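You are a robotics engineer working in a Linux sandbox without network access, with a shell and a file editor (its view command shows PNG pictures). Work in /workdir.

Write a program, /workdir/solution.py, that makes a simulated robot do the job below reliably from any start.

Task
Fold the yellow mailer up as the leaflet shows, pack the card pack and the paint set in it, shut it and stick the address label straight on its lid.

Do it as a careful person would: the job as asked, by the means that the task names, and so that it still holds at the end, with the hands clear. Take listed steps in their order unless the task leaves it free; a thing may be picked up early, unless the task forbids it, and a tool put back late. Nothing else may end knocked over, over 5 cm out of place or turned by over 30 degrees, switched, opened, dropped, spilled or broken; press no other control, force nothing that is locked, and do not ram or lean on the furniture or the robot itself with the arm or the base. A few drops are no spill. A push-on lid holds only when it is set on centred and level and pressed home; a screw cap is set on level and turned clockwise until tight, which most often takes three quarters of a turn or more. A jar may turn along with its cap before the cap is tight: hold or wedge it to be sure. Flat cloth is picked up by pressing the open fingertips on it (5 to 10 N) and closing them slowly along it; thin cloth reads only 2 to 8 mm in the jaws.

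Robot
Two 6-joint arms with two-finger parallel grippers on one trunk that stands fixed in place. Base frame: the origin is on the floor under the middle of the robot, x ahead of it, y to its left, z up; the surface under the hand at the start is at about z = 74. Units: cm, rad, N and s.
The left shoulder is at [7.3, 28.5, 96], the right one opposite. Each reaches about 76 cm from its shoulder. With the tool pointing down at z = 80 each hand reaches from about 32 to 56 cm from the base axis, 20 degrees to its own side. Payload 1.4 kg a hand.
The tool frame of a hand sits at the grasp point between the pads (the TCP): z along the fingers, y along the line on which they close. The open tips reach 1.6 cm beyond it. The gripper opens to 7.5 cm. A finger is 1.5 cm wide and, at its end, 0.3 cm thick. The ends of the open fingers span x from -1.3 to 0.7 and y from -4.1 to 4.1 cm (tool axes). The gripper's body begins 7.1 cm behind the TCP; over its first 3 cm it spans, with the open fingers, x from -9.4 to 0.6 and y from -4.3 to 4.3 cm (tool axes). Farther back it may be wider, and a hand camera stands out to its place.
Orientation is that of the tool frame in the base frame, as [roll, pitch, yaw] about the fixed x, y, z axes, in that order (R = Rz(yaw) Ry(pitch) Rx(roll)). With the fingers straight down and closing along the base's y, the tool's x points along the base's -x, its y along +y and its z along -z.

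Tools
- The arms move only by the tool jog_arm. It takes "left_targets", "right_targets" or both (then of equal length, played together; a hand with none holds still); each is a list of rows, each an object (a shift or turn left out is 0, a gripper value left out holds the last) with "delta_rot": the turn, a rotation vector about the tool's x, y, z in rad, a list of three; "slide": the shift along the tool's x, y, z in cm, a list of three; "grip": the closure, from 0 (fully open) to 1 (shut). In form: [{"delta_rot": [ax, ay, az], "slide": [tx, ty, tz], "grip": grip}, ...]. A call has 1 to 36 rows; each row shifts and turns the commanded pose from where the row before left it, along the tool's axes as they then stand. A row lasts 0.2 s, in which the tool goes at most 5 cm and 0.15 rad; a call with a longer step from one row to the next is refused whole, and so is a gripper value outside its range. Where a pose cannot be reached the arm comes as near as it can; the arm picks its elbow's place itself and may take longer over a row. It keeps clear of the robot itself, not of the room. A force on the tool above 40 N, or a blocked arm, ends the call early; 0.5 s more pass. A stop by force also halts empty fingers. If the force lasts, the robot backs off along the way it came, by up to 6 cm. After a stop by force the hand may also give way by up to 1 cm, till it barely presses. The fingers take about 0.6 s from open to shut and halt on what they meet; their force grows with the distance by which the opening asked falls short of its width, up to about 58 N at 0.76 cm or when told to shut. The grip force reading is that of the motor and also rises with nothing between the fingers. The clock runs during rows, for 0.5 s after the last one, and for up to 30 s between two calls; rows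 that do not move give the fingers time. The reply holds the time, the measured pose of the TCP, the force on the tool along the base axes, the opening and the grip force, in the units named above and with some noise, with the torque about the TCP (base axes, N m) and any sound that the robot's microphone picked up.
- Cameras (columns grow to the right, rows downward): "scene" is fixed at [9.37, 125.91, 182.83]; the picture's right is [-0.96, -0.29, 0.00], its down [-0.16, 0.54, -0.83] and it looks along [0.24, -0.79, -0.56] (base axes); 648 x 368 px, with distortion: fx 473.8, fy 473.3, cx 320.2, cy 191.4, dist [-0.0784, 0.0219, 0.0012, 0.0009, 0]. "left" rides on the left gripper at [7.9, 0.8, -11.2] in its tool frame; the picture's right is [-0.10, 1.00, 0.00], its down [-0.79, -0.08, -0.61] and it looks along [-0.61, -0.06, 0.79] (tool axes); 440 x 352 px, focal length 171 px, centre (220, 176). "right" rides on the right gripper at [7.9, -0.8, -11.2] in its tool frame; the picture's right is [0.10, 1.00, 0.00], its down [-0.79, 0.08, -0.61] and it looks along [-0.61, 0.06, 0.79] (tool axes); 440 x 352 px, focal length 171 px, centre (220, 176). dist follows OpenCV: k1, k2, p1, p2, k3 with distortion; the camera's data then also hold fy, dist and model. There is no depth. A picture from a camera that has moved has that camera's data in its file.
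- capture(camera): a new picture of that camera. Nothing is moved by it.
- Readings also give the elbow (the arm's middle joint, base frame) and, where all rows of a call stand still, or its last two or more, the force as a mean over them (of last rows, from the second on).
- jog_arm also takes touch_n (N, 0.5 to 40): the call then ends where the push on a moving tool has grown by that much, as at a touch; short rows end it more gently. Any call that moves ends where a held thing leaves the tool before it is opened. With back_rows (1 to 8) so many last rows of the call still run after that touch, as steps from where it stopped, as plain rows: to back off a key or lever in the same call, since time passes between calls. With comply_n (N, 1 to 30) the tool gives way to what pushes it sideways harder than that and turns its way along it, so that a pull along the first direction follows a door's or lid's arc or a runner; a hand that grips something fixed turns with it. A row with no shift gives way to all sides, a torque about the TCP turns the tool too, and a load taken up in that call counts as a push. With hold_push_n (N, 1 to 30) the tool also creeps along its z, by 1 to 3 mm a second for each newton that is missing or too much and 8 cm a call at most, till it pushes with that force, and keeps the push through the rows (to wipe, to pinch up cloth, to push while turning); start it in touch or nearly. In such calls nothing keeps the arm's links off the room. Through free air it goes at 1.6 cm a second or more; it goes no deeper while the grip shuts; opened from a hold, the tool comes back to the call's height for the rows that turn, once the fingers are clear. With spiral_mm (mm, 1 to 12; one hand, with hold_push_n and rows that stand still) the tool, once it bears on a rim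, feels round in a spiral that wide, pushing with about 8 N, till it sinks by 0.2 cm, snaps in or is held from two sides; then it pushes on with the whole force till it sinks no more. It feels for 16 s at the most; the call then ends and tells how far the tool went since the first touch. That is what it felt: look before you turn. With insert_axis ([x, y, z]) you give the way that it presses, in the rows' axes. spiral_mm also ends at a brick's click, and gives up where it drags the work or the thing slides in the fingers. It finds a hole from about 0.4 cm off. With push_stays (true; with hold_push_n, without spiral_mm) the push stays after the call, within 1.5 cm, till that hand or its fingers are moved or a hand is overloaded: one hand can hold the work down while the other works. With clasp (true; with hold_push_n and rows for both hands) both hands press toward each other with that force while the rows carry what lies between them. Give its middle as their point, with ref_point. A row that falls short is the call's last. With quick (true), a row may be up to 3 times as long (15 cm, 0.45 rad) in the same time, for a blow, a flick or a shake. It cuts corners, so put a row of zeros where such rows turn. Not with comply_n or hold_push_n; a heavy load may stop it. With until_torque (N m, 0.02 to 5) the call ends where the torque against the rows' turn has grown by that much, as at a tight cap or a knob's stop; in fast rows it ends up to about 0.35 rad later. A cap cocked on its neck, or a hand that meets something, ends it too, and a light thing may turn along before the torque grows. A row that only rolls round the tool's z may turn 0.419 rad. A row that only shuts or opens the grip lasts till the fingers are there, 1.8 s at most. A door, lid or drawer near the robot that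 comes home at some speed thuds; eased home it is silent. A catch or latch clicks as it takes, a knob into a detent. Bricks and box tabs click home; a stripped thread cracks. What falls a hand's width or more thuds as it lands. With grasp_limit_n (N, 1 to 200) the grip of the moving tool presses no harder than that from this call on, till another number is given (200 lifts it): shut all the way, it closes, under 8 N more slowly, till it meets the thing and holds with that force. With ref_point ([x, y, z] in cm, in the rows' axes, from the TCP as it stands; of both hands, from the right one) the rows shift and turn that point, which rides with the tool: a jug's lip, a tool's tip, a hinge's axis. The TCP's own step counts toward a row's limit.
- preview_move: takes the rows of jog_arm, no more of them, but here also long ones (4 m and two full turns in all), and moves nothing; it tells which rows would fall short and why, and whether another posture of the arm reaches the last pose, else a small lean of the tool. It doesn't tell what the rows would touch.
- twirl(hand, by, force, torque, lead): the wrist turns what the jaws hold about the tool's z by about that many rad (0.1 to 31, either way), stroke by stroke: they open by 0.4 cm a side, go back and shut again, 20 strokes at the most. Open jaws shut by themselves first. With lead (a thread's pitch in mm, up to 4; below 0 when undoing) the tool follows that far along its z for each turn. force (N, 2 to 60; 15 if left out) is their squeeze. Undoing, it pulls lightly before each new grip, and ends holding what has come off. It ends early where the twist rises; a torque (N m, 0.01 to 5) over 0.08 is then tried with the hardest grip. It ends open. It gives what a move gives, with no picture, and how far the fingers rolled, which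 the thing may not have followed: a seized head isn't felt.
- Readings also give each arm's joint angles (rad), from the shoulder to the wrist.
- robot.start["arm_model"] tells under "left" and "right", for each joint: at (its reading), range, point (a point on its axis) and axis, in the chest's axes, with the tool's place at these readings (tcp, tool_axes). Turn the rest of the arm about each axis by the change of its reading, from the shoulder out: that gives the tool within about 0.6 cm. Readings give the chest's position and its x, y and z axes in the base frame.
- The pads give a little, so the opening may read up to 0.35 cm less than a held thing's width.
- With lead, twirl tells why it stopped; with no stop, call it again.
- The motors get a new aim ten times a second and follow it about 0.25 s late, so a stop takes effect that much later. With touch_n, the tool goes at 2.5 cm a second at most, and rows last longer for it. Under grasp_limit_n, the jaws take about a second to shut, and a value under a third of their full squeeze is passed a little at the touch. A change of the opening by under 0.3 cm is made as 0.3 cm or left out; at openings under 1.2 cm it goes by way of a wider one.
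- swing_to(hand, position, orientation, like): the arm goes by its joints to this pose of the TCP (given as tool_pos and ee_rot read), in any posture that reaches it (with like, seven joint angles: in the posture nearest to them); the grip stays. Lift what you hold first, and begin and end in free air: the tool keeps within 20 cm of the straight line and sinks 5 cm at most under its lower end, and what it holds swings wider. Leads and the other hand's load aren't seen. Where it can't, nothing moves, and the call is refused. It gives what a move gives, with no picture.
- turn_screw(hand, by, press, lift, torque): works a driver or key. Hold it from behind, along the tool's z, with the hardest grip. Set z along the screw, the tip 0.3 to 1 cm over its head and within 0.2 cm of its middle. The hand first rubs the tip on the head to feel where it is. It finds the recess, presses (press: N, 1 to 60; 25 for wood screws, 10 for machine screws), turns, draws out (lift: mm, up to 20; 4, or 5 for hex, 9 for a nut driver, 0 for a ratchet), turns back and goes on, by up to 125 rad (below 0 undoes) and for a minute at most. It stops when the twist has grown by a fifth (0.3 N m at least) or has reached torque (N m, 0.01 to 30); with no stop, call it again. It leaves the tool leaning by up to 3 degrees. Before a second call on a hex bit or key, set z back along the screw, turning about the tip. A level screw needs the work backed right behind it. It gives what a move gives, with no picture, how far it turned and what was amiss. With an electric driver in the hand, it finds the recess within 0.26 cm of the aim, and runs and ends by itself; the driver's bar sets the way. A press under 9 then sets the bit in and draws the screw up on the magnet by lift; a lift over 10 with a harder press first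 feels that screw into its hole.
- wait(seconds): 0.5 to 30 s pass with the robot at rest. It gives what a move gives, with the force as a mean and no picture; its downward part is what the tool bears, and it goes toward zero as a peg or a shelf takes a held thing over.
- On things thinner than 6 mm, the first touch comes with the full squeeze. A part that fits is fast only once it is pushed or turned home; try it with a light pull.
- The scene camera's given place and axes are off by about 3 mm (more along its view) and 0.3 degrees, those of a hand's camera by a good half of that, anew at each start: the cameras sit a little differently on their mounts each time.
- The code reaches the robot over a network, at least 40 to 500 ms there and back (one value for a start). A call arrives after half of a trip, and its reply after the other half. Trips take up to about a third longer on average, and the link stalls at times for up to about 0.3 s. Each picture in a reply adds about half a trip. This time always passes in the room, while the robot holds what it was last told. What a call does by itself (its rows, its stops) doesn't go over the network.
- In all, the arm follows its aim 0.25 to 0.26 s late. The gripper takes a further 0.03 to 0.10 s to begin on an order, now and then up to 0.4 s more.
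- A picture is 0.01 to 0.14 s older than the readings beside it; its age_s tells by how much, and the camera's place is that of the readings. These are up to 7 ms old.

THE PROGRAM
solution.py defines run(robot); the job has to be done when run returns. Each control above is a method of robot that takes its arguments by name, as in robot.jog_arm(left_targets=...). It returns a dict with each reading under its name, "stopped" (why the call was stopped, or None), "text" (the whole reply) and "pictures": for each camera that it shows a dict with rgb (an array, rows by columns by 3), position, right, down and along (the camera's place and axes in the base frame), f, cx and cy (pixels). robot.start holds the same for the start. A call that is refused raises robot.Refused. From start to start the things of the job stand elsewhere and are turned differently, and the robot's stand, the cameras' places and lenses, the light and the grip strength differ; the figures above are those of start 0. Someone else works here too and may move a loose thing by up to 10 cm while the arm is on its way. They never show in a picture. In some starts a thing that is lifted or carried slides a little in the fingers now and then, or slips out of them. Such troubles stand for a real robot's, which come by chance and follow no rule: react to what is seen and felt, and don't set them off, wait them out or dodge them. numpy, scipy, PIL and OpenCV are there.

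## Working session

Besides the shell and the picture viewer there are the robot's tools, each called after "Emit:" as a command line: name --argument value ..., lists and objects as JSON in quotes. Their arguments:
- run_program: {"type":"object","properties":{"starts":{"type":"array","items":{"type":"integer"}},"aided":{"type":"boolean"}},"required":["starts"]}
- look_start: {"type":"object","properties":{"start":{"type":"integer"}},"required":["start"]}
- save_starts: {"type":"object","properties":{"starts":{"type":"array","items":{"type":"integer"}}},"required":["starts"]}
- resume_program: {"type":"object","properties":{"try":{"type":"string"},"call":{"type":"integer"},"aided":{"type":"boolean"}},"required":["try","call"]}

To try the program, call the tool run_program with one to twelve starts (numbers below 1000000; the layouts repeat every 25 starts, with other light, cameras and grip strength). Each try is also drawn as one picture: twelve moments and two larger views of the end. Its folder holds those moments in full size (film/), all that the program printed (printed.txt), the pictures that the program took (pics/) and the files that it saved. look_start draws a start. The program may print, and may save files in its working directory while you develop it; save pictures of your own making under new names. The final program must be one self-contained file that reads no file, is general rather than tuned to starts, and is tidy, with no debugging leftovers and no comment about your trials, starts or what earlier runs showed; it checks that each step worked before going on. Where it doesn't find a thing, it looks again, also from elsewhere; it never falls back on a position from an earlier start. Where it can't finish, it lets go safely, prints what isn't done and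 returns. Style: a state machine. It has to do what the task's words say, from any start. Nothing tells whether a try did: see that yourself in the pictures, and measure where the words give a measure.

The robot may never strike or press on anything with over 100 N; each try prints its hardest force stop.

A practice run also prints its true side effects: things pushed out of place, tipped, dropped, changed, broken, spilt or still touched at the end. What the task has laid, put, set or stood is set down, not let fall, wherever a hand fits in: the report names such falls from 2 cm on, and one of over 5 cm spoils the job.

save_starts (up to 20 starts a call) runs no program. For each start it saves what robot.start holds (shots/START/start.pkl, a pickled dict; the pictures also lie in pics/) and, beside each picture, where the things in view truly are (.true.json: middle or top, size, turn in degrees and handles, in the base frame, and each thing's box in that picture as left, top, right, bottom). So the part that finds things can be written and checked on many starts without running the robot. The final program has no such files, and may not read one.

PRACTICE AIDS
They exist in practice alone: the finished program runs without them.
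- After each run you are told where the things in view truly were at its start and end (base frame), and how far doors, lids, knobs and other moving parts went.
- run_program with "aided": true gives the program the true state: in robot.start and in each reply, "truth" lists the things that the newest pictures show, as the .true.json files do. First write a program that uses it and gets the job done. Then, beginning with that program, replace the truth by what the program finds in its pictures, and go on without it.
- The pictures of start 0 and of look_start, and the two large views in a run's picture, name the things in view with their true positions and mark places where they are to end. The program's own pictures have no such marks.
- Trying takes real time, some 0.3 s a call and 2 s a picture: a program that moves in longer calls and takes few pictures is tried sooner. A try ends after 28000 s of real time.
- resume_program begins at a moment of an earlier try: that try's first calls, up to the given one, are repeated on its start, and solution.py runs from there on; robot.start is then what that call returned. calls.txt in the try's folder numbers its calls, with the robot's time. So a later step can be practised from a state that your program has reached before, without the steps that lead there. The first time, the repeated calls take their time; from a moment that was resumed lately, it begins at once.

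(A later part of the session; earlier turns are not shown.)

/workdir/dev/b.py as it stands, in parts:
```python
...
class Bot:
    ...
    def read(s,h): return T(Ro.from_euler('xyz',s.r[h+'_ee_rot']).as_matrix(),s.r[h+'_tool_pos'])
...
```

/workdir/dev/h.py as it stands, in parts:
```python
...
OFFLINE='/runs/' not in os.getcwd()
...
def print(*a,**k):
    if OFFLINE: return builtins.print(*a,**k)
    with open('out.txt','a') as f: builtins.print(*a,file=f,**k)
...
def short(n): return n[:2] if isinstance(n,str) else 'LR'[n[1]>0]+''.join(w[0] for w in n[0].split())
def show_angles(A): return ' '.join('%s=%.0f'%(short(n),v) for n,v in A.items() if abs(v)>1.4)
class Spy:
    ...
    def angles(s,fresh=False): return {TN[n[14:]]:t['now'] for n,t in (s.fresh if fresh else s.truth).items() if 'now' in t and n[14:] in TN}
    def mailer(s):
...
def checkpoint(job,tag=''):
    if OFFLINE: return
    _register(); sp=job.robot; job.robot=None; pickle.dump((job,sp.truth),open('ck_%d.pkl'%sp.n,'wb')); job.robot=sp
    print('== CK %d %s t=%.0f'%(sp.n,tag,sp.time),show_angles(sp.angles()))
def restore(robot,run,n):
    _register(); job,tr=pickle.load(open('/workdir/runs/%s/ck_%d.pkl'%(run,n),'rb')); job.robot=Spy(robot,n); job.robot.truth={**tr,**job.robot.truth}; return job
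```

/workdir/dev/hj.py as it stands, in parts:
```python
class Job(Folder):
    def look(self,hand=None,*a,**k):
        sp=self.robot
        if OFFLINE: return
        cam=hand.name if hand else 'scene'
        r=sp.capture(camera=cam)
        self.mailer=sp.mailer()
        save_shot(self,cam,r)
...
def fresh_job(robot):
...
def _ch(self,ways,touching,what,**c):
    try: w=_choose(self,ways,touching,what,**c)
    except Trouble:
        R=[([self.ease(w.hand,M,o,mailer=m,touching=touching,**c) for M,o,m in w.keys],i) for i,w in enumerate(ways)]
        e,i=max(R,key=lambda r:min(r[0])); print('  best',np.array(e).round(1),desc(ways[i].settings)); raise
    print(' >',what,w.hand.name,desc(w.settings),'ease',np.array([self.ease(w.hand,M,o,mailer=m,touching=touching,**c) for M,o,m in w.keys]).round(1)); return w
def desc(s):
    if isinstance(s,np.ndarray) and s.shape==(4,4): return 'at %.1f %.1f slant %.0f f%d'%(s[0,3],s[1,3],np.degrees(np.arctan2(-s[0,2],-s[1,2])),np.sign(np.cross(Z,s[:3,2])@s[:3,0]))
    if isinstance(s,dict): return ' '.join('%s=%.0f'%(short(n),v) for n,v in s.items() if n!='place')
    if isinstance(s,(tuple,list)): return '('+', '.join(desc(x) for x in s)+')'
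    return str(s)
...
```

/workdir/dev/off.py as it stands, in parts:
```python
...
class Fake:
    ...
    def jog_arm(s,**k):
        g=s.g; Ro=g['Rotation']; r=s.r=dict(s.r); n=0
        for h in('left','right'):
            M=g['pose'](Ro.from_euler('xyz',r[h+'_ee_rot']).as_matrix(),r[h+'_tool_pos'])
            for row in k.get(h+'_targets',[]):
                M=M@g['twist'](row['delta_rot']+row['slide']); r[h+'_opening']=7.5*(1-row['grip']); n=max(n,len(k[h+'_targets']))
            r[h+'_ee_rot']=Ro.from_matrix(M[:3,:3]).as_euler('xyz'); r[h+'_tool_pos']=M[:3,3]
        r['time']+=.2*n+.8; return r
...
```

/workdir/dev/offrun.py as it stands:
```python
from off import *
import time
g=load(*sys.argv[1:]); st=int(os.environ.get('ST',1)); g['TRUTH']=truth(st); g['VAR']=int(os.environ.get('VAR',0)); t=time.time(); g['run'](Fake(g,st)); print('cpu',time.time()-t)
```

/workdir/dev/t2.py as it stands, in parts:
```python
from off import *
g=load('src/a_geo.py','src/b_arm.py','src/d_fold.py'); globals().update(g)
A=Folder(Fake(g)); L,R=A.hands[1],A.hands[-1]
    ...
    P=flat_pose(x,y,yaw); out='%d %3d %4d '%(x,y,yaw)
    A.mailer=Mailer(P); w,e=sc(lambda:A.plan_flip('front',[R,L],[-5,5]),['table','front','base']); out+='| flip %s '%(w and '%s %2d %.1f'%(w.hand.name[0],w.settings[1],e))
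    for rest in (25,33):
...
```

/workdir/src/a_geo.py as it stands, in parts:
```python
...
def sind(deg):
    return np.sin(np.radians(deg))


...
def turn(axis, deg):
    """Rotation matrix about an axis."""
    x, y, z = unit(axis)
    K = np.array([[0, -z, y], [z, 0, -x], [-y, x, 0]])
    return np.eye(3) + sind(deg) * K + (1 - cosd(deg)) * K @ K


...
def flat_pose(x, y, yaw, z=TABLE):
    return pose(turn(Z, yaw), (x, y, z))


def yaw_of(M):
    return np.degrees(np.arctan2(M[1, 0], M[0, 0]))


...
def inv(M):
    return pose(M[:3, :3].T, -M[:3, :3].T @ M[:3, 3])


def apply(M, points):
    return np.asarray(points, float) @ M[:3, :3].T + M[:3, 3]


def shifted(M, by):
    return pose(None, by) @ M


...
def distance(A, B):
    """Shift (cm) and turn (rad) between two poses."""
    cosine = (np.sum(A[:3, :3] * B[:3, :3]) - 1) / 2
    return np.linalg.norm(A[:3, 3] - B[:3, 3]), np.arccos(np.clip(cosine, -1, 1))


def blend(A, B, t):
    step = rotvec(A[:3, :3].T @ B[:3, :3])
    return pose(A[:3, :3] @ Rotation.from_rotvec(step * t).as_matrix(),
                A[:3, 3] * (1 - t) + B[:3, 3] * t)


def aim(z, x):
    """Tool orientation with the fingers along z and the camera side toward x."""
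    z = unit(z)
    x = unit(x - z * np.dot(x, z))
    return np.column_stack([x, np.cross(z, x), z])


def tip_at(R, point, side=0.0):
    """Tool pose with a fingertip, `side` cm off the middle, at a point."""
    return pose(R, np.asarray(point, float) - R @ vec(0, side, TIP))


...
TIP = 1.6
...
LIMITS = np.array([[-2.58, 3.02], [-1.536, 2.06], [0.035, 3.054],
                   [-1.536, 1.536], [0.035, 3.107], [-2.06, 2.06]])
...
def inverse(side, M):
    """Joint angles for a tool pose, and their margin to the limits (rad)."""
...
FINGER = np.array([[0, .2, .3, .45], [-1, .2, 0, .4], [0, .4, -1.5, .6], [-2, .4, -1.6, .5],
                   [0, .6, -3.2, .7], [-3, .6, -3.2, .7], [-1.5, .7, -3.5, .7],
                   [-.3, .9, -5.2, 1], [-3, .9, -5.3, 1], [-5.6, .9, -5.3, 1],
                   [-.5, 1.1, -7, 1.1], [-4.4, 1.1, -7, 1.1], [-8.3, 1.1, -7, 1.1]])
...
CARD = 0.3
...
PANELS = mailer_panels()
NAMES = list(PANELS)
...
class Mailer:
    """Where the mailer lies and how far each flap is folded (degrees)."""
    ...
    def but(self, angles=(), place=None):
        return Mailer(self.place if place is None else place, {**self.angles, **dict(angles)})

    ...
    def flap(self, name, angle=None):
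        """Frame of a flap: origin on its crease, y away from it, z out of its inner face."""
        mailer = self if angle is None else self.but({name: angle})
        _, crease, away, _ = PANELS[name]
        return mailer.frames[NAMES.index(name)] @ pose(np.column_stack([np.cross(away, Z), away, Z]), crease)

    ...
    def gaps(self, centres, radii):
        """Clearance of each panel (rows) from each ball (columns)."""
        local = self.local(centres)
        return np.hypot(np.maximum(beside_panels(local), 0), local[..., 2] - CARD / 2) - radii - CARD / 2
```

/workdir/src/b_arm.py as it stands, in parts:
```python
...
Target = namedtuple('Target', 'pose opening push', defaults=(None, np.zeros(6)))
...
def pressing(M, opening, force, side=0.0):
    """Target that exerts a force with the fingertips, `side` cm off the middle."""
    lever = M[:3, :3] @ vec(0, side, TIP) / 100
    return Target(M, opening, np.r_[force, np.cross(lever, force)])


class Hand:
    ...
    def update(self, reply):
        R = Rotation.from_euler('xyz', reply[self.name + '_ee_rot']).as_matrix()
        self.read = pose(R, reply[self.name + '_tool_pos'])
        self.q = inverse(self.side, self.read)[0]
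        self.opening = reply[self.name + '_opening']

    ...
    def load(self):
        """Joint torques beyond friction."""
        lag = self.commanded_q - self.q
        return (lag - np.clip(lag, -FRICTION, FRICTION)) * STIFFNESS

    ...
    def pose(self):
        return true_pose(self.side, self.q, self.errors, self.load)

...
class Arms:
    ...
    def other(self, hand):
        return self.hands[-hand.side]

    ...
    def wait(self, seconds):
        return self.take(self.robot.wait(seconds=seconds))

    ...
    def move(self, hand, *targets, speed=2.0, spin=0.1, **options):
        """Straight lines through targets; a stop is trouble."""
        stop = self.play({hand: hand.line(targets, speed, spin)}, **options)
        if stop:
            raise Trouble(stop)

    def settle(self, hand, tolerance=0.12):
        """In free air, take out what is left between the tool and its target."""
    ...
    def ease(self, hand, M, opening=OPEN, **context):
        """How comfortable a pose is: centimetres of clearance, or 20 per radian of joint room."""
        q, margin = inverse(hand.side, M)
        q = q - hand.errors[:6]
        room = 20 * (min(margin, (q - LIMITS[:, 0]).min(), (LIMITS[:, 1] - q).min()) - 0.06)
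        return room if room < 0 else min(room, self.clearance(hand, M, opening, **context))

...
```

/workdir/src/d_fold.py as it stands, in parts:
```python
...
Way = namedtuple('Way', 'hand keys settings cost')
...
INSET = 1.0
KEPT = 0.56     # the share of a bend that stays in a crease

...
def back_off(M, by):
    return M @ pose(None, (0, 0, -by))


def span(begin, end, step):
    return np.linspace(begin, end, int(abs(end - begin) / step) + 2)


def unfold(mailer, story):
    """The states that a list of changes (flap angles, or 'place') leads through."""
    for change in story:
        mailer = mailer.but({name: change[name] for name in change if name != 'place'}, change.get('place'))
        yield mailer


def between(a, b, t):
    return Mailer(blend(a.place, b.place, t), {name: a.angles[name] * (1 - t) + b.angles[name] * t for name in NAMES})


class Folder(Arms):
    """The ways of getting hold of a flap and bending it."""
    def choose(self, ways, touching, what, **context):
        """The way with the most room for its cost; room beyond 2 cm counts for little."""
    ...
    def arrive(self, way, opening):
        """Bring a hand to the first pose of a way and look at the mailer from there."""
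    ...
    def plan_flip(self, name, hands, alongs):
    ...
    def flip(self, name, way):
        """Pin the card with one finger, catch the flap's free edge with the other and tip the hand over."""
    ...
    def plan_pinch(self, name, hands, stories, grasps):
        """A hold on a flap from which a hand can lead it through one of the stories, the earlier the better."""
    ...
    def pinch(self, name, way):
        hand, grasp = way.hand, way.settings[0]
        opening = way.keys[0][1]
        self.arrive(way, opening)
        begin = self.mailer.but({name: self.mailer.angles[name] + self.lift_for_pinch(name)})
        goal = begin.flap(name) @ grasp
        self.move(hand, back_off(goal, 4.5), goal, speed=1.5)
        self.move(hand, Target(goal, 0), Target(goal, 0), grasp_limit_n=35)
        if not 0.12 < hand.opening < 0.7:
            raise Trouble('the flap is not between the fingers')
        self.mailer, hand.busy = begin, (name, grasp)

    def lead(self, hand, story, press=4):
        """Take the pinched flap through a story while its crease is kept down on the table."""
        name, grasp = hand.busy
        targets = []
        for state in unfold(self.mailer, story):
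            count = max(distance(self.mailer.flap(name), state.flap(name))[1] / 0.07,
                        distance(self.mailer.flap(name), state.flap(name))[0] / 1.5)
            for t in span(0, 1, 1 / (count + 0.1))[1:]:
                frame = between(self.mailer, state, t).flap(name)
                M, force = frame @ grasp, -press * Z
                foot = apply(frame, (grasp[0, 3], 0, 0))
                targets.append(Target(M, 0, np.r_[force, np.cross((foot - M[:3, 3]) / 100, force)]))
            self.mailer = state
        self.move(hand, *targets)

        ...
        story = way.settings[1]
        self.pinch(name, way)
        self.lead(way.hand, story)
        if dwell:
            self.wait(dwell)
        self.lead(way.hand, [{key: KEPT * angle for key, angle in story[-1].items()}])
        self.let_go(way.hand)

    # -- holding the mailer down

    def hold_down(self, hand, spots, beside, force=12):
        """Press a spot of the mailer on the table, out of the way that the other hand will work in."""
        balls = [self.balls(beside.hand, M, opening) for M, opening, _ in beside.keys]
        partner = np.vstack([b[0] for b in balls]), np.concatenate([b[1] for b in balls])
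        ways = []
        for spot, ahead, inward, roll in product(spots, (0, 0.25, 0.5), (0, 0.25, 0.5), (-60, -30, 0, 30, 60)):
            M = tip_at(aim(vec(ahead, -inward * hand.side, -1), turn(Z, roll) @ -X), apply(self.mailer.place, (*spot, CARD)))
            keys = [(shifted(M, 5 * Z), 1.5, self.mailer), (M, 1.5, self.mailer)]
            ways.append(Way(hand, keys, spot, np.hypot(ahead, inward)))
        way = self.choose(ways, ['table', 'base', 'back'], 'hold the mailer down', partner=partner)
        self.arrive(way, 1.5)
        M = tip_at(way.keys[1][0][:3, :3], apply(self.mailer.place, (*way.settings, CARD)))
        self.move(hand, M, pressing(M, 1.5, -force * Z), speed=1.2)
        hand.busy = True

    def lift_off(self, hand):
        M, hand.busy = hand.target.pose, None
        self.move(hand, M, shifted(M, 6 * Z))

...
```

```bash
cd /workdir; python3 - <<'E'
s=open('src/d_fold.py').read()
a=s.index("    def lead(self, hand, story, press=4):"); b=s.index("    # -- holding the mailer down")
s=s[:a]+'''    def bending(self, mailer, name, point, held):
        """Force and moment at a point of a flap that keep its creases bent as they are."""
        screws, moments = [], []
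        while name != 'base':
            angle, frame = mailer.angles[name], mailer.flap(name)
            give = 7 + 0.42 * abs(angle)
            self.rests[name] = np.clip(self.rests[name], angle - give, angle + give)
            screws.append(np.r_[np.cross(frame[:3, 0], point - frame[:3, 3]) / 100, frame[:3, 0]])
            moments.append(SPRING * LENGTH[name] * (angle - self.rests[name]))
            name = PANELS[name][0]
        scale = np.repeat((1.0 if held else 0.0, 0.04), 3)
        return scale * np.linalg.lstsq(np.array(screws) * scale, moments, rcond=0.1)[0]

    def lead(self, hand, story, press=4):
        """Take the pinched flap through a story while the base is kept down on the table."""
        name, grasp = hand.busy
        held = bool(self.other(hand).busy)
        targets = []
        for state in unfold(self.mailer, story):
            shift, angle = distance(self.mailer.flap(name) @ grasp, state.flap(name) @ grasp)
            for t in span(0, 1, 1 / (max(angle / 0.07, shift / 1.0) + 0.1))[1:]:
                now = between(self.mailer, state, t)
                M, force = now.flap(name) @ grasp, -press * Z
                foot = apply(now.flap(name), (grasp[0, 3], 0, 0))
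                push = np.r_[force, np.cross((foot - M[:3, 3]) / 100, force)]
                targets.append(Target(M, 0, push + self.bending(now, name, M[:3, 3], held)))
            self.mailer = state
        self.move(hand, *targets)

    def let_go(self, hand):
        M, hand.busy = hand.target.pose, None
        self.move(hand, Target(M, 0), Target(M, 3), Target(M, 3), back_off(M, 6))

    def press_on(self, hand, change):
        """Open the pinch on a flap that leans inward and press it on down with the outer fingertip."""
        name, grasp = hand.busy
        begin, end = self.mailer, self.mailer.but(change)
        outer = -np.sign(grasp[2, 1])
        spot = apply(grasp, (0, outer * CARD / 2, TIP))
        slope = np.degrees(np.arccos(begin.flap(name)[2, 2]))
        R = (begin.flap(name) @ grasp)[:3, :3]

        def at(t, upright, force):
            now = between(begin, end, t)
            frame, opening = now.flap(name), CARD + 4 * upright
            M = tip_at(turn(frame[:3, 0], (90 - slope) * upright) @ R, apply(frame, spot), outer * opening / 2)
            moment = np.linalg.norm(self.bending(now, name, M[:3, 3], False)[3:])
            push = frame[:3, 2] * moment * 100 / spot[1] - frame[:3, 1] * force
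            return pressing(M, opening, push, outer * opening / 2)

        self.move(hand, *(at(t, min(1.3 * t, 1), 5 * (1 - t)) for t in span(0, 1, 0.09)))
        self.wait(0.5)
        back = (self.rests[name] - begin.angles[name]) / (end.angles[name] - begin.angles[name])
        self.move(hand, *(at(t, 1, 0) for t in span(1, back, 0.2)))
        self.mailer, hand.busy = between(begin, end, back), None
        M = hand.target.pose @ pose(None, (0, 0, 0))
        self.move(hand, Target(M, hand.target.opening + 1), back_off(M, 6))

    def crease(self, name, way, dwell=0):
        """Bend a flap as far as the way allows, ease it back to where it will rest and let go."""
        story = way.settings[1]
        self.pinch(name, way)
        self.lead(way.hand, story)
        if dwell:
            self.wait(dwell)
        self.lead(way.hand, [{key: self.rests[key] for key in story[-1]}])
        self.let_go(way.hand)

    # -- dragging the mailer

    def plan_drag(self, places):
        """Two fingertips on the base that can take the mailer through these places."""
        states = [self.mailer] + [self.mailer.but(place=place) for place in places]
        ways = []
        for hand, (x, y), roll, slant in product(self.hands.values(), ((0, 0), (4, -2), (-4, -2), (4, 2), (-4, 2)),
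                                                 range(0, 360, 30), (0, 15, -15, 30, -30)):
            grasp = tip_at(turn(Z, roll) @ turn(Y, slant) @ aim(-Z, X), (x, y, CARD + 0.4 * abs(sind(slant))))
            keys = [(state.place @ grasp, 6, state) for state in states]
            keys.insert(0, (shifted(keys[0][0], 6 * Z), 6, self.mailer))
            ways.append(Way(hand, keys, (grasp, places), abs(slant) / 40 + np.hypot(x, y) / 20))
        return self.choose(ways, ['table', 'base'], 'drag the mailer', partner=False)

    def drag(self, way, force=7):
        hand, (grasp, places) = way.hand, way.settings
        self.arrive(way, 6)
        M = self.mailer.place @ grasp
        self.move(hand, shifted(M, 0.7 * Z))
        self.settle(hand)
        self.move(hand, M, pressing(M, 6, -force * Z), speed=0.7)
        for place in places:
            goal = place @ grasp
            pull = goal[:3, 3] - hand.target.pose[:3, 3]
            push = force * (0.5 * pull / max(np.linalg.norm(pull), 2) - Z)
            self.move(hand, pressing(blend(hand.target.pose, goal, 0.05), 6, push), pressing(goal, 6, push), speed=1.0, spin=0.05)
        M = hand.pose
        self.mailer = self.mailer.but(place=flat_pose(*(M @ inv(grasp))[:2, 3], yaw_of(M @ inv(grasp))))
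        M = self.mailer.place @ grasp
        self.move(hand, pressing(M, 6, -force * Z), M, shifted(M, 7 * Z))

'''+s[b:]
s=s.replace("KEPT = 0.56     # the share of a bend that stays in a crease","""LENGTH = {name: np.ptp(outline @ away[1::-1]) for name, (_, _, away, outline) in PANELS.items()}
SPRING = 0.0003     # N m for each degree and each centimetre of a crease""")
s=s.replace("        self.mailer, hand.busy = begin, (name, grasp)","        self.rests = dict(self.mailer.angles)\n        self.mailer, hand.busy = begin, (name, grasp)")
s=s.replace("""            keys = [(shifted(M, 5 * Z), 1.5, self.mailer), (M, 1.5, self.mailer)]
            ways.append(Way(hand, keys, spot, np.hypot(ahead, inward)))""","""            keys = [(shifted(M, 5 * Z), 1.5, self.mailer), (M, 1.5, self.mailer)]
            ways.append(Way(hand, keys, spot, np.hypot(ahead, inward)))""")
a=s.index("    def hold_down("); b=s.index("    def lift_off(")
s=s[:a]+'''    def plan_hold(self, spots, beside):
        """Two fingertips on the base, out of the way that the other hand will work in."""
        hand = self.other(beside.hand)
        balls = [self.balls(beside.hand, M, opening) for M, opening, _ in beside.keys]
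        partner = np.vstack([b[0] for b in balls]), np.concatenate([b[1] for b in balls])
        ways = []
        for (rank, spot), roll, slant in product(enumerate(spots), range(0, 360, 30), (0, 15, -15, 30, -30, 42, -42)):
            grasp = tip_at(turn(Z, roll) @ turn(Y, slant) @ aim(-Z, X), (*spot, CARD + 0.4 * abs(sind(slant))))
            M = self.mailer.place @ grasp
            keys = [(shifted(M, 6 * Z), 5, self.mailer)] + [(M, 5, mailer) for _, _, mailer in beside.keys[1:]]
            ways.append(Way(hand, keys, grasp, abs(slant) / 60 + 0.2 * rank))
        return self.choose(ways, ['table', 'base'], 'hold the mailer down', partner=partner)

    def hold_down(self, way, force=18):
        hand = way.hand
        self.arrive(way, 5)
        M = self.mailer.place @ way.settings
        self.move(hand, shifted(M, 0.7 * Z), M, pressing(M, 5, -force * Z), speed=1.2)
        hand.busy = True

'''+s[b:]
open('src/d_fold.py','w').write(s)
E
cat > dev/x4.py <<'E'

def slope(job,name): return np.degrees(np.arccos(job.mailer.flap(name)[2,2]))
def raise_flap(job,name,hands,alongs):
    for _ in range(4):
        if slope(job,name)>=21: return
        w=job.plan_flip(name,hands,alongs); job.flip(name,w); job.look(w.hand); print(' =>',show_angles(job.mailer.angles))
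        if OFFLINE: job.mailer=job.mailer.but({name:job.mailer.angles[name]+8})
def done(job,h,tag):
    job.look(h); print(' =>',tag,show_angles(job.mailer.angles),job.mailer.place[:2,3],round(yaw_of(job.mailer.place))); checkpoint(job,tag)
SL=(0,15,-15,30,-30,42,-42)
def s_drag(job,*p):
    w=job.plan_drag([flat_pose(*p)]); job.drag(w); print('thinks',job.mailer.place[:2,3],yaw_of(job.mailer.place)); done(job,w.hand,'drag')
def s_front(job,L,R):
    raise_flap(job,'front',[R,L],[-4.5,4.5])
    w=job.plan_pinch('front',[R,L],[[{'front':a}] for a in (122,117,112)],[(a,5.1,s) for s in SL for a in (-4.5,4.5)])
    job.pinch('front',w); job.lead(w.hand,w.settings[1]); job.press_on(w.hand,{'front':158}); done(job,w.hand,'front')
def s_inner(job,h,s):
    n=('inner',s); raise_flap(job,n,[h],[0,2.5*s])
    w=job.plan_pinch(n,[h],[[{n:a/2,('rim',s):a/2}] for a in (125,120,112)],[(a,5,sl) for sl in SL for a in (0,2.5*s)])
    job.pinch(n,w); job.lead(h,w.settings[1]); job.press_on(h,{n:85,('rim',s):85}); done(job,h,'inner')
def s_roll(job,h,s):
    job.roll(h,s); done(job,h,'roll')
def s_back(job,h,s):
    n=('wing',s); raise_flap(job,n,[h],[-.5*s])
    st=[[{'back':35,n:35},{'back':70,n:wa},{'back':110,'lid':(psi+70)/2-110},{'back':150,'lid':psi-150}] for wa in (15,25,35) for psi in (75,85)]
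    w=job.plan_pinch(n,[h],st,[(-.3*s,3.7,-s*sl) for sl in (25,35,15,45)])
    hw=job.plan_hold([(2*s,-2),(0,-2),(-2*s,-2),(-4*s,-2)],w)
    job.hold_down(hw); job.pinch(n,w)
    for c in w.settings[1]: job.lead(h,[c],press=0)
    job.lead(h,[{k:job.rests[k] for k in('back','lid')}],press=0); job.let_go(h); job.lift_off(hw.hand); done(job,h,'back')
PLANS={0:[lambda j,L,R:s_drag(j,41,0,-92),s_front],
 1:[lambda j,L,R:s_drag(j,35,2,-115),lambda j,L,R:s_back(j,R,1)],
 2:[lambda j,L,R:s_inner(j,R,1),lambda j,L,R:s_roll(j,R,1)]}
FROM=None
def main(robot):
    job=restore(robot,*FROM[:2]) if FROM else fresh_job(robot); L,R=job.hands[1],job.hands[-1]
    for f in PLANS[VAR][FROM[2] if FROM else 0:]: f(job,L,R)
E
cd dev; cat > o <<'E'
#!/bin/bash
cd /workdir/dev; python3 offrun.py src/a_geo.py src/b_arm.py src/d_fold.py dev/h.py dev/hj.py dev/$1 2>&1 | grep -v '^#' | cut -c1-260
E
chmod +x o; for v in 0 1 2; do echo VAR $v; VAR=$v ./o x4.py; done
```

```text
VAR 0
 > drag the mailer left (at 0.0 0.0 slant -180 f0, (at 41.0 0.0 slant -180 f0)) ease [8.6 4.5 4.5]
thinks [43.53 -0.37] -91.379035799379
 => drag  [43.53 -0.37] -91
 > raise a flap right ((-4.5, -12, -1), 31) ease [6.3 3.9 3.1]
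 => fr=12
 > raise a flap right ((-4.5, -12, -1), 31) ease [4.5 3.2 3. ]
 => fr=27
 > pinch a flap right (at -4.5 5.1 slant -15 f-1, (fr=117)) ease [1.8 1.4 2.4 2.9]
TROUBLE the flap is not between the fingers
cpu 1.2715675830841064
VAR 1
 > drag the mailer left (at 0.0 0.0 slant -180 f0, (at 35.0 2.0 slant -180 f0)) ease [8.6 4.5 4.5]
thinks [32.24  3.51] -115.66878887083615
 => drag  [32.24  3.51] -116
 > raise a flap right ((-0.5, 25, 1), 31) ease [6.8 4.2 4.1]
 => Rw=12
 > raise a flap right ((-0.5, 25, 1), 31) ease [6.8 4.2 4.1]
 => Rw=27
  best [ 4.7  2.   2.8  2.8  1.2 -0.9  2.8  2.8  2.7 -0. ] (at -0.3 3.7 slant -15 f1, (ba=35 Rw=35, ba=70 Rw=15, ba=110 li=-38, ba=150 li=-75))
TROUBLE no room to pinch a flap
cpu 1.0037305355072021
VAR 2
 > raise a flap right ((2.5, 0, 1), 45) ease [6.  3.3 2.8]
 => Ri=18
 > pinch a flap right (at 2.5 5.0 slant 0 f1, (Ri=62 Rr=62)) ease [4.4 2.7 3.6 4.1]
TROUBLE the flap is not between the fingers
cpu 0.35906147956848145
```

```bash
cd /workdir/dev; python3 - <<'E'
s=open('off.py').read()
s=s.replace("r[h+'_opening']=7.5*(1-row['grip'])","r[h+'_opening']=max(.3,7.5*(1-row['grip']))")
open('off.py','w').write(s)
s=open('hj.py').read()
s=s.replace("print('  best',np.array(e).round(1),desc(ways[i].settings)); raise","j=int(np.argmin(e)); print('  best',np.array(e).round(1),ways[i].hand.name,desc(ways[i].settings),why(self,ways[i].hand,*ways[i].keys[j],touching,c.get('partner'))); raise")
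s=s.replace("def desc(s):","""def why(self,hand,M,o,m,touching,partner):
    q,mg=inverse(hand.side,M); q=q-hand.errors[:6]; r=np.minimum(q-LIMITS[:,0],LIMITS[:,1]-q); out=[(20*(r.min()-.06),'j%d'%(r.argmin()+1)),(20*(mg-.06)+1e-3,'reach')]
    C,Rr=self.balls(hand,M,o); F=2*len(FINGER)
    for n,(into,half) in self.obstacles.items():
        b=np.abs(apply(into,C))-half; g=np.linalg.norm(np.maximum(b,0),axis=1)+np.minimum(b.max(1),0)-Rr
        if n in touching: g[:F]=99
        out.append((g.min(),'%s/%s'%(n,ball(g.argmin()))))
    g=m.gaps(C,Rr); g[[n in touching for n in NAMES],:F]=99; a,b=np.unravel_index(g.argmin(),g.shape); out.append((g.min(),'%s/%s'%(short(NAMES[a]),ball(b))))
    if partner: out.append(((np.linalg.norm(C[:,None]-partner[0],axis=2)-Rr[:,None]-partner[1]).min()-1,'other'))
    return ' '.join('%s:%.1f'%(n,v) for v,n in sorted(out)[:2])
def ball(i):
    F=2*len(FINGER)
    return 'finger%d'%(i%len(FINGER)) if i<F else 'body' if i<F+10 else 'cam' if i<F+14 else 'link%d'%(i-F-14)
def desc(s):""")
s=s.replace("    if isinstance(s,np.ndarray) and s.shape==(4,4): return","    if isinstance(s,np.ndarray) and s.shape==(4,4) and abs(s[2,2])>.5: return 'xy %.1f %.1f yaw %.0f tilt %.0f'%(s[0,3],s[1,3],yaw_of(s),np.degrees(np.arccos(abs(s[2,2]))))\n    if isinstance(s,np.ndarray) and s.shape==(4,4): return")
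open('hj.py','w').write(s)
E
VAR=1 ./o x4.py | tail -3
```

```text
  best [ 4.7  2.   2.8  2.8  1.2 -0.9  2.8  2.8  2.7 -0. ] right (at -0.3 3.7 slant -15 f1, (ba=35 Rw=35, ba=70 Rw=15, ba=110 li=-38, ba=150 li=-75)) trunk/cam:-1.3 reach:-0.9
TROUBLE no room to pinch a flap
cpu 0.9126057624816895
```

```bash
cd /workdir/dev; cat > t3.py <<'E'
from off import *
g=load('src/a_geo.py','src/b_arm.py','src/d_fold.py'); globals().update(g)
A=Folder(Fake(g)); L,R=A.hands[1],A.hands[-1]
def sc(f,touch):
    try: w=f()
    except Trouble: return None,-1
    return w,min(A.ease(w.hand,M,o,mailer=m,touching=touch,partner=False) for M,o,m in w.keys)
s=1; n=('wing',s)
for x in (33,37,41):
 for y in (-10,-3,4):
  out='%d %3d '%(x,y)
  for yaw in (-60,-75,-90,-105,-120):
    P=flat_pose(x,y,yaw)
    A.mailer=Mailer(P); w,e=sc(lambda:A.plan_flip(n,[R],[-.5]),['table',n,'lid','back']); out+='|| %s '%(w and '%2d %.1f'%(w.settings[1],e))
    st=[[{'back':35,n:35},{'back':70,n:wa},{'back':110,'lid':(psi+70)/2-110},{'back':150,'lid':psi-150}] for wa in (15,25,35) for psi in (75,85,65)]
    A.mailer=Mailer(P,{n:25}); w,e=sc(lambda:A.plan_pinch(n,[R],st,[(-.3*s,3.7,-s*sl) for sl in (25,35,15,45,5)]),['table',n]); out+='%s '%(w and 's%2.0f w%d l%d %.1f'%(np.degrees(np.arcsin(w.settings[0][0,2])),w.settings[1][1][n],w.settings[1][-1]['lid'],e))
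  print(out.replace('None','  --  '))
E
time python3 t3.py
```

```text
33 -10 || 52 3.9   --   || 52 3.9   --   || 52 3.9   --   || 52 3.9 s 5 w15 l-75 1.9 || 45 3.9   --   
33  -3 || 52 2.5   --   || 38 4.0   --   || 38 4.0   --   || 38 4.0 s15 w15 l-75 1.7 || 38 4.0   --   
33   4 ||   --     --   ||   --     --   ||   --     --   || 31 1.9 s15 w15 l-75 2.6 || 31 3.9   --   
37 -10 || 52 1.2   --   || 52 2.7   --   || 45 3.9   --   || 45 3.5 s 5 w15 l-75 2.0 || 45 3.4 s15 w15 l-85 2.5 
37  -3 ||   --     --   || 31 0.2   --   || 31 1.6   --   || 31 4.1 s 5 w15 l-85 2.5 || 31 4.1 s25 w15 l-75 2.1 
37   4 ||   --     --   ||   --     --   ||   --     --   ||   --   s 5 w25 l-85 1.9 ||   --   s25 w15 l-75 2.1 
41 -10 ||   --     --   ||   --     --   || 31 2.0   --   || 31 2.9   --   || 31 4.1 s15 w15 l-75 2.4 
41  -3 ||   --     --   ||   --     --   ||   --     --   ||   --     --   || 31 0.6 s15 w15 l-75 2.8 
41   4 ||   --     --   ||   --     --   ||   --     --   ||   --     --   ||   --   s15 w15 l-75 2.8 
real	0m6.271s
user	0m5.755s
sys	0m0.076s
```

```bash
cd /workdir/dev; sed -i 's/s_drag(j,35,2,-115)/s_drag(j,37.5,-2.5,-113)/; s/for sl in (25,35,15,45)/for sl in (15,25,5)/' x4.py; for v in 0 2; do VAR=$v ./o x4.py | tail -4; done; ./mk dev/x4.py
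```

```text
 => fr=27
 > pinch a flap right (at -4.5 5.1 slant -15 f-1, (fr=117)) ease [1.8 1.4 2.4 2.9]
 => front fr=85 [43.53 -0.37] -91
cpu 1.3479640483856201
 => inner Rr=42 Ri=42 [36.7  1.4] -88
 > roll a side wall right (0, 0, 1) ease [7.  3.8 5.  7.3 7.9 8.2 6.8 5.3 4.4]
 => roll Rr=42 Ri=42 [36.7  1.4] -88
cpu 0.8221347332000732
```

Emit:
run_program --starts '[1,26,51]' --aided true

```text
start 1: the program ran to its end; ended at 80 s after 42 calls; force stops 0; side effects: none; picture: runs/024_start1/film.png
truly, at the start (base frame, cm): yellow mailer middle [36.7, 1.4, 74.1], turned -88.0 degrees; card pack middle [44.5, -31.8, 76.0], turned -172.0 degrees; yellow mailer inside top [37.1, 1.4, 74.3], turned -88.0 degrees; paint set middle [45.1, -41.8, 76.0], turned -179.0 degrees; address label middle [42.7, 30.3, 81.5], turned -73.0 degrees; yellow mailer left front ear middle [27.6, 12.8, 74.1], turned to -0.0 degrees (shut 90.0, open 0.0); yellow mailer left outer wall middle [36.4, 13.8, 74.1], turned to -0.0 degrees (shut 90.0, open 0.0); yellow mailer left wall top middle [36.3, 17.2, 74.1], turned to 0.0 degrees (shut 90.0, open 0.0); yellow mailer front wall middle [27.8, 1.2, 74.1], turned to 0.0 degrees (shut 90.0, open 0.0); yellow mailer left inner wall middle [36.2, 20.5, 74.1], turned to 0.0 degrees (shut 90.0, open 0.0); yellow mailer left back ear middle [45.2, 13.3, 74.1], turned to 0.0 degrees (shut 90.0, open 0.0); yellow mailer back wall middle [45.7, 1.7, 74.1], turned to -0.0 degrees (shut 90.0, open 0.0); yellow mailer right inner wall middle [37.2, -17.7, 74.1], turned to 0.0 degrees (shut 90.0, open 0.0); yellow mailer right wall top middle [37.1, -14.3, 74.1], turned to 0.0 degrees (shut 90.0, open 0.0); yellow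 mailer right front ear middle [28.2, -10.4, 74.1], turned to -0.0 degrees (shut 90.0, open 0.0); yellow mailer right outer wall middle [37.1, -11.0, 74.1], turned to -0.0 degrees (shut 90.0, open 0.0)
truly, at the end (base frame, cm): yellow mailer middle [39.9, 0.2, 74.2], turned -89.0 degrees; card pack middle [44.5, -31.8, 76.0], turned -172.0 degrees; yellow mailer inside top [40.3, 0.2, 74.3], turned -89.0 degrees; paint set middle [45.1, -41.8, 76.0], turned -179.0 degrees; address label middle [42.7, 30.3, 81.5], turned -73.0 degrees; yellow mailer front wall middle [31.3, 0.0, 75.5], turned to 26.3 degrees (shut 90.0, open 0.0); yellow mailer left front ear middle [31.2, 11.6, 75.4], turned to 0.0 degrees (shut 90.0, open 0.0); yellow mailer left outer wall middle [39.7, 12.6, 74.2], turned to 0.3 degrees (shut 90.0, open 0.0); yellow mailer right front ear middle [31.6, -11.6, 75.4], turned to -0.0 degrees (shut 90.0, open 0.0); yellow mailer back wall middle [48.8, 0.3, 74.2], turned to -0.0 degrees (shut 90.0, open 0.0); yellow mailer left wall top middle [39.6, 15.9, 74.2], turned to -0.0 degrees (shut 90.0, open 0.0); yellow mailer right outer wall middle [40.1, -12.2, 74.2], turned to 0.0 degrees (shut 90.0, open 0.0); yellow mailer left back ear middle [48.5, 11.9, 74.2], turned to 0.1 degrees (shut 90.0, open 0.0); yellow mailer left inner wall middle [39.5, 19.3, 74.2], turned to -0.0 degrees (shut 90.0, open 0.0); yellow mailer right wall top middle [40.2, -15.6, 74.2], turned to -0.0 degrees (shut 90.0, open 0.0); yellow mailer right back ear middle [48.9, -11.3, 74.2], turned to 0.0 degrees (shut 90.0, open 0.0)
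truly, parts that move: yellow mailer left front ear turns from 90 (shut) to 0 (open) degrees: -0 at the start, -0 to -0 on the way, 0 at the end; yellow mailer left outer wall turns from 90 (shut) to 0 (open) degrees: -0 at the start, -0 to 0.4 on the way, 0.3 at the end; yellow mailer left wall top turns from 90 (shut) to 0 (open) degrees: 0 at the start, 0 to 0 on the way, -0 at the end; yellow mailer front wall turns from 90 (shut) to 0 (open) degrees: 0 at the start, 0 to 60.2 on the way, 26.3 at the end; yellow mailer left inner wall turns from 90 (shut) to 0 (open) degrees: 0 at the start, 0 to 0 on the way, -0 at the end; yellow mailer left back ear turns from 90 (shut) to 0 (open) degrees: 0 at the start, 0 to 0.1 on the way, 0.1 at the end; yellow mailer back wall turns from 90 (shut) to 0 (open) degrees: -0 at the start, -0 to -0 on the way, -0 at the end; yellow mailer right inner wall turns from 90 (shut) to 0 (open) degrees: 0 at the start, 0 to 0 on the way, -0 at the end

start 26: the program ran to its end; ended at 13 s after 11 calls; force stops 0; side effects: none; picture: runs/024_start26/film.png
truly, at the start (base frame, cm): yellow mailer middle [36.7, 1.4, 74.1], turned -88.0 degrees; card pack middle [44.5, -31.8, 76.0], turned -172.0 degrees; yellow mailer inside top [37.1, 1.4, 74.3], turned -88.0 degrees; paint set middle [45.1, -41.8, 76.0], turned -179.0 degrees; address label middle [42.7, 30.3, 81.5], turned -73.0 degrees; yellow mailer right inner wall middle [37.2, -17.7, 74.1], turned to 0.0 degrees (shut 90.0, open 0.0); yellow mailer front wall middle [27.8, 1.2, 74.1], turned to 0.0 degrees (shut 90.0, open 0.0); yellow mailer left front ear middle [27.6, 12.8, 74.1], turned to -0.0 degrees (shut 90.0, open 0.0); yellow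 mailer left outer wall middle [36.4, 13.8, 74.1], turned to -0.0 degrees (shut 90.0, open 0.0); yellow mailer right wall top middle [37.1, -14.3, 74.1], turned to 0.0 degrees (shut 90.0, open 0.0); yellow mailer left wall top middle [36.3, 17.2, 74.1], turned to 0.0 degrees (shut 90.0, open 0.0); yellow mailer right outer wall middle [37.1, -11.0, 74.1], turned to -0.0 degrees (shut 90.0, open 0.0); yellow mailer right front ear middle [28.2, -10.4, 74.1], turned to -0.0 degrees (shut 90.0, open 0.0); yellow mailer left inner wall middle [36.2, 20.5, 74.1], turned to 0.0 degrees (shut 90.0, open 0.0); yellow mailer back wall middle [45.7, 1.7, 74.1], turned to -0.0 degrees (shut 90.0, open 0.0); yellow mailer left back ear middle [45.2, 13.3, 74.1], turned to 0.0 degrees (shut 90.0, open 0.0)
truly, at the end (base frame, cm): yellow mailer middle [37.7, -1.0, 74.1], turned -93.0 degrees; card pack middle [44.5, -31.8, 76.0], turned -172.0 degrees; yellow mailer inside top [38.1, -1.0, 74.3], turned -93.0 degrees; paint set middle [45.1, -41.8, 76.0], turned -179.0 degrees; address label middle [42.7, 30.3, 81.5], turned -73.0 degrees; yellow mailer front wall middle [28.8, -0.6, 74.2], turned to 0.1 degrees (shut 90.0, open 0.0); yellow mailer back wall middle [46.6, -1.4, 74.2], turned to 0.0 degrees (shut 90.0, open 0.0); yellow mailer right outer wall middle [37.1, -13.4, 74.2], turned to 0.0 degrees (shut 90.0, open 0.0); yellow mailer right front ear middle [28.3, -12.2, 74.2], turned to 0.0 degrees (shut 90.0, open 0.0); yellow mailer left outer wall middle [38.3, 11.4, 74.2], turned to 0.0 degrees (shut 90.0, open 0.0); yellow mailer right back ear middle [45.9, -13.0, 74.2], turned to 0.2 degrees (shut 90.0, open 0.0); yellow mailer right wall top middle [36.9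, -16.7, 74.2], turned to 0.0 degrees (shut 90.0, open 0.0); yellow mailer left front ear middle [29.4, 11.0, 74.2], turned to 0.0 degrees (shut 90.0, open 0.0); yellow mailer left back ear middle [47.0, 10.2, 74.2], turned to 0.0 degrees (shut 90.0, open 0.0); yellow mailer left wall top middle [38.4, 14.8, 74.2], turned to 0.0 degrees (shut 90.0, open 0.0); yellow mailer right inner wall middle [36.8, -20.1, 74.2], turned to 0.0 degrees (shut 90.0, open 0.0)
truly, parts that move: yellow mailer right inner wall turns from 90 (shut) to 0 (open) degrees: 0 at the start, 0 to 0 on the way, 0 at the end; yellow mailer front wall turns from 90 (shut) to 0 (open) degrees: 0 at the start, 0 to 0.1 on the way, 0.1 at the end; yellow mailer left front ear turns from 90 (shut) to 0 (open) degrees: -0 at the start, -0 to -0 on the way, 0 at the end; yellow mailer left outer wall turns from 90 (shut) to 0 (open) degrees: -0 at the start, -0 to -0 on the way, 0 at the end; yellow mailer right wall top turns from 90 (shut) to 0 (open) degrees: 0 at the start, 0 to 0 on the way, 0 at the end; yellow mailer left wall top turns from 90 (shut) to 0 (open) degrees: 0 at the start, 0 to 0 on the way, 0 at the end; yellow mailer right outer wall turns from 90 (shut) to 0 (open) degrees: -0 at the start, -0 to -0 on the way, 0 at the end; yellow mailer right front ear turns from 90 (shut) to 0 (open) degrees: -0 at the start, -0 to -0 on the way, 0 at the end

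start 51: the program ran to its end; ended at 100 s after 53 calls; force stops 0; side effects: none; picture: runs/024_start51/film.png
truly, at the start (base frame, cm): yellow mailer middle [36.7, 1.4, 74.1], turned -88.0 degrees; card pack middle [44.5, -31.8, 76.0], turned -172.0 degrees; yellow mailer inside top [37.1, 1.4, 74.3], turned -88.0 degrees; paint set middle [45.1, -41.8, 76.0], turned -179.0 degrees; address label middle [42.7, 30.3, 81.5], turned -73.0 degrees; yellow mailer right inner wall middle [37.2, -17.7, 74.1], turned to 0.0 degrees (shut 90.0, open 0.0); yellow mailer right wall top middle [37.1, -14.3, 74.1], turned to 0.0 degrees (shut 90.0, open 0.0); yellow mailer right outer wall middle [37.1, -11.0, 74.1], turned to -0.0 degrees (shut 90.0, open 0.0); yellow mailer right front ear middle [28.2, -10.4, 74.1], turned to -0.0 degrees (shut 90.0, open 0.0); yellow mailer right back ear middle [45.8, -9.9, 74.1], turned to 0.0 degrees (shut 90.0, open 0.0); yellow mailer left front ear middle [27.6, 12.8, 74.1], turned to -0.0 degrees (shut 90.0, open 0.0); yellow mailer front wall middle [27.8, 1.2, 74.1], turned to 0.0 degrees (shut 90.0, open 0.0); yellow mailer left outer wall middle [36.4, 13.8, 74.1], turned to -0.0 degrees (shut 90.0, open 0.0); small goods board middle [44.8, -36.8, 74.5], turned -176.0 degrees; yellow mailer left wall top middle [36.3, 17.2, 74.1], turned to 0.0 degrees (shut 90.0, open 0.0); yellow mailer right lid wing middle [54.8, -8.5, 74.1], turned to 0.0 degrees (shut 90.0, open 0.0)
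truly, at the end (base frame, cm): yellow mailer middle [35.8, 9.6, 74.2], turned -89.0 degrees; card pack middle [44.5, -31.8, 76.0], turned -172.0 degrees; yellow mailer inside top [36.2, 9.6, 74.3], turned -89.0 degrees; paint set middle [45.1, -41.8, 76.0], turned -179.0 degrees; address label middle [42.7, 30.3, 81.5], turned -73.0 degrees; yellow mailer right inner wall middle [36.0, -7.4, 77.0], turned to 70.6 degrees (shut 90.0, open 0.0); yellow mailer right outer wall middle [36.0, -2.8, 74.2], turned to 0.0 degrees (shut 90.0, open 0.0); yellow mailer right wall top middle [36.0, -6.2, 74.2], turned to 1.0 degrees (shut 90.0, open 0.0); yellow mailer right back ear middle [44.8, -1.9, 74.2], turned to 0.1 degrees (shut 90.0, open 0.0); yellow mailer right front ear middle [27.1, -2.1, 74.2], turned to 0.2 degrees (shut 90.0, open 0.0); yellow mailer back wall middle [44.8, 9.7, 74.2], turned to -0.1 degrees (shut 90.0, open 0.0); yellow mailer front wall middle [26.9, 9.5, 74.2], turned to 0.1 degrees (shut 90.0, open 0.0); yellow mailer right lid wing middle [53.8, -0.6, 74.2], turned to 0.0 degrees (shut 90.0, open 0.0); yellow mailer left inner wall middle [35.6, 28.7, 74.3], turned to 0.5 degrees (shut 90.0, open 0.0); yellow mailer left wall top middle [35.6, 25.4, 74.2], turned to 0.7 degrees (shut 90.0, open 0.0); yellow mailer left outer wall middle [35.7, 22.0, 74.2], turned to 0.6 degrees (shut 90.0, open 0.0)
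truly, parts that move: yellow mailer right inner wall turns from 90 (shut) to 0 (open) degrees: 0 at the start, -0.3 to 126.7 on the way, 70.6 at the end; yellow mailer right wall top turns from 90 (shut) to 0 (open) degrees: 0 at the start, -0.9 to 12.9 on the way, 1 at the end; yellow mailer right outer wall turns from 90 (shut) to 0 (open) degrees: -0 at the start, -0.1 to 7.6 on the way, 0 at the end; yellow mailer right front ear turns from 90 (shut) to 0 (open) degrees: -0 at the start, -0 to 0.3 on the way, 0.2 at the end; yellow mailer right back ear turns from 90 (shut) to 0 (open) degrees: 0 at the start, 0 to 0.1 on the way, 0.1 at the end; yellow mailer left front ear turns from 90 (shut) to 0 (open) degrees: -0 at the start, -0 to 0.1 on the way, 0.1 at the end; yellow mailer front wall turns from 90 (shut) to 0 (open) degrees: 0 at the start, 0 to 0.1 on the way, 0.1 at the end; yellow mailer left outer wall turns from 90 (shut) to 0 (open) degrees: -0 at the start, -0 to 1.2 on the way, 0.6 at the end
```

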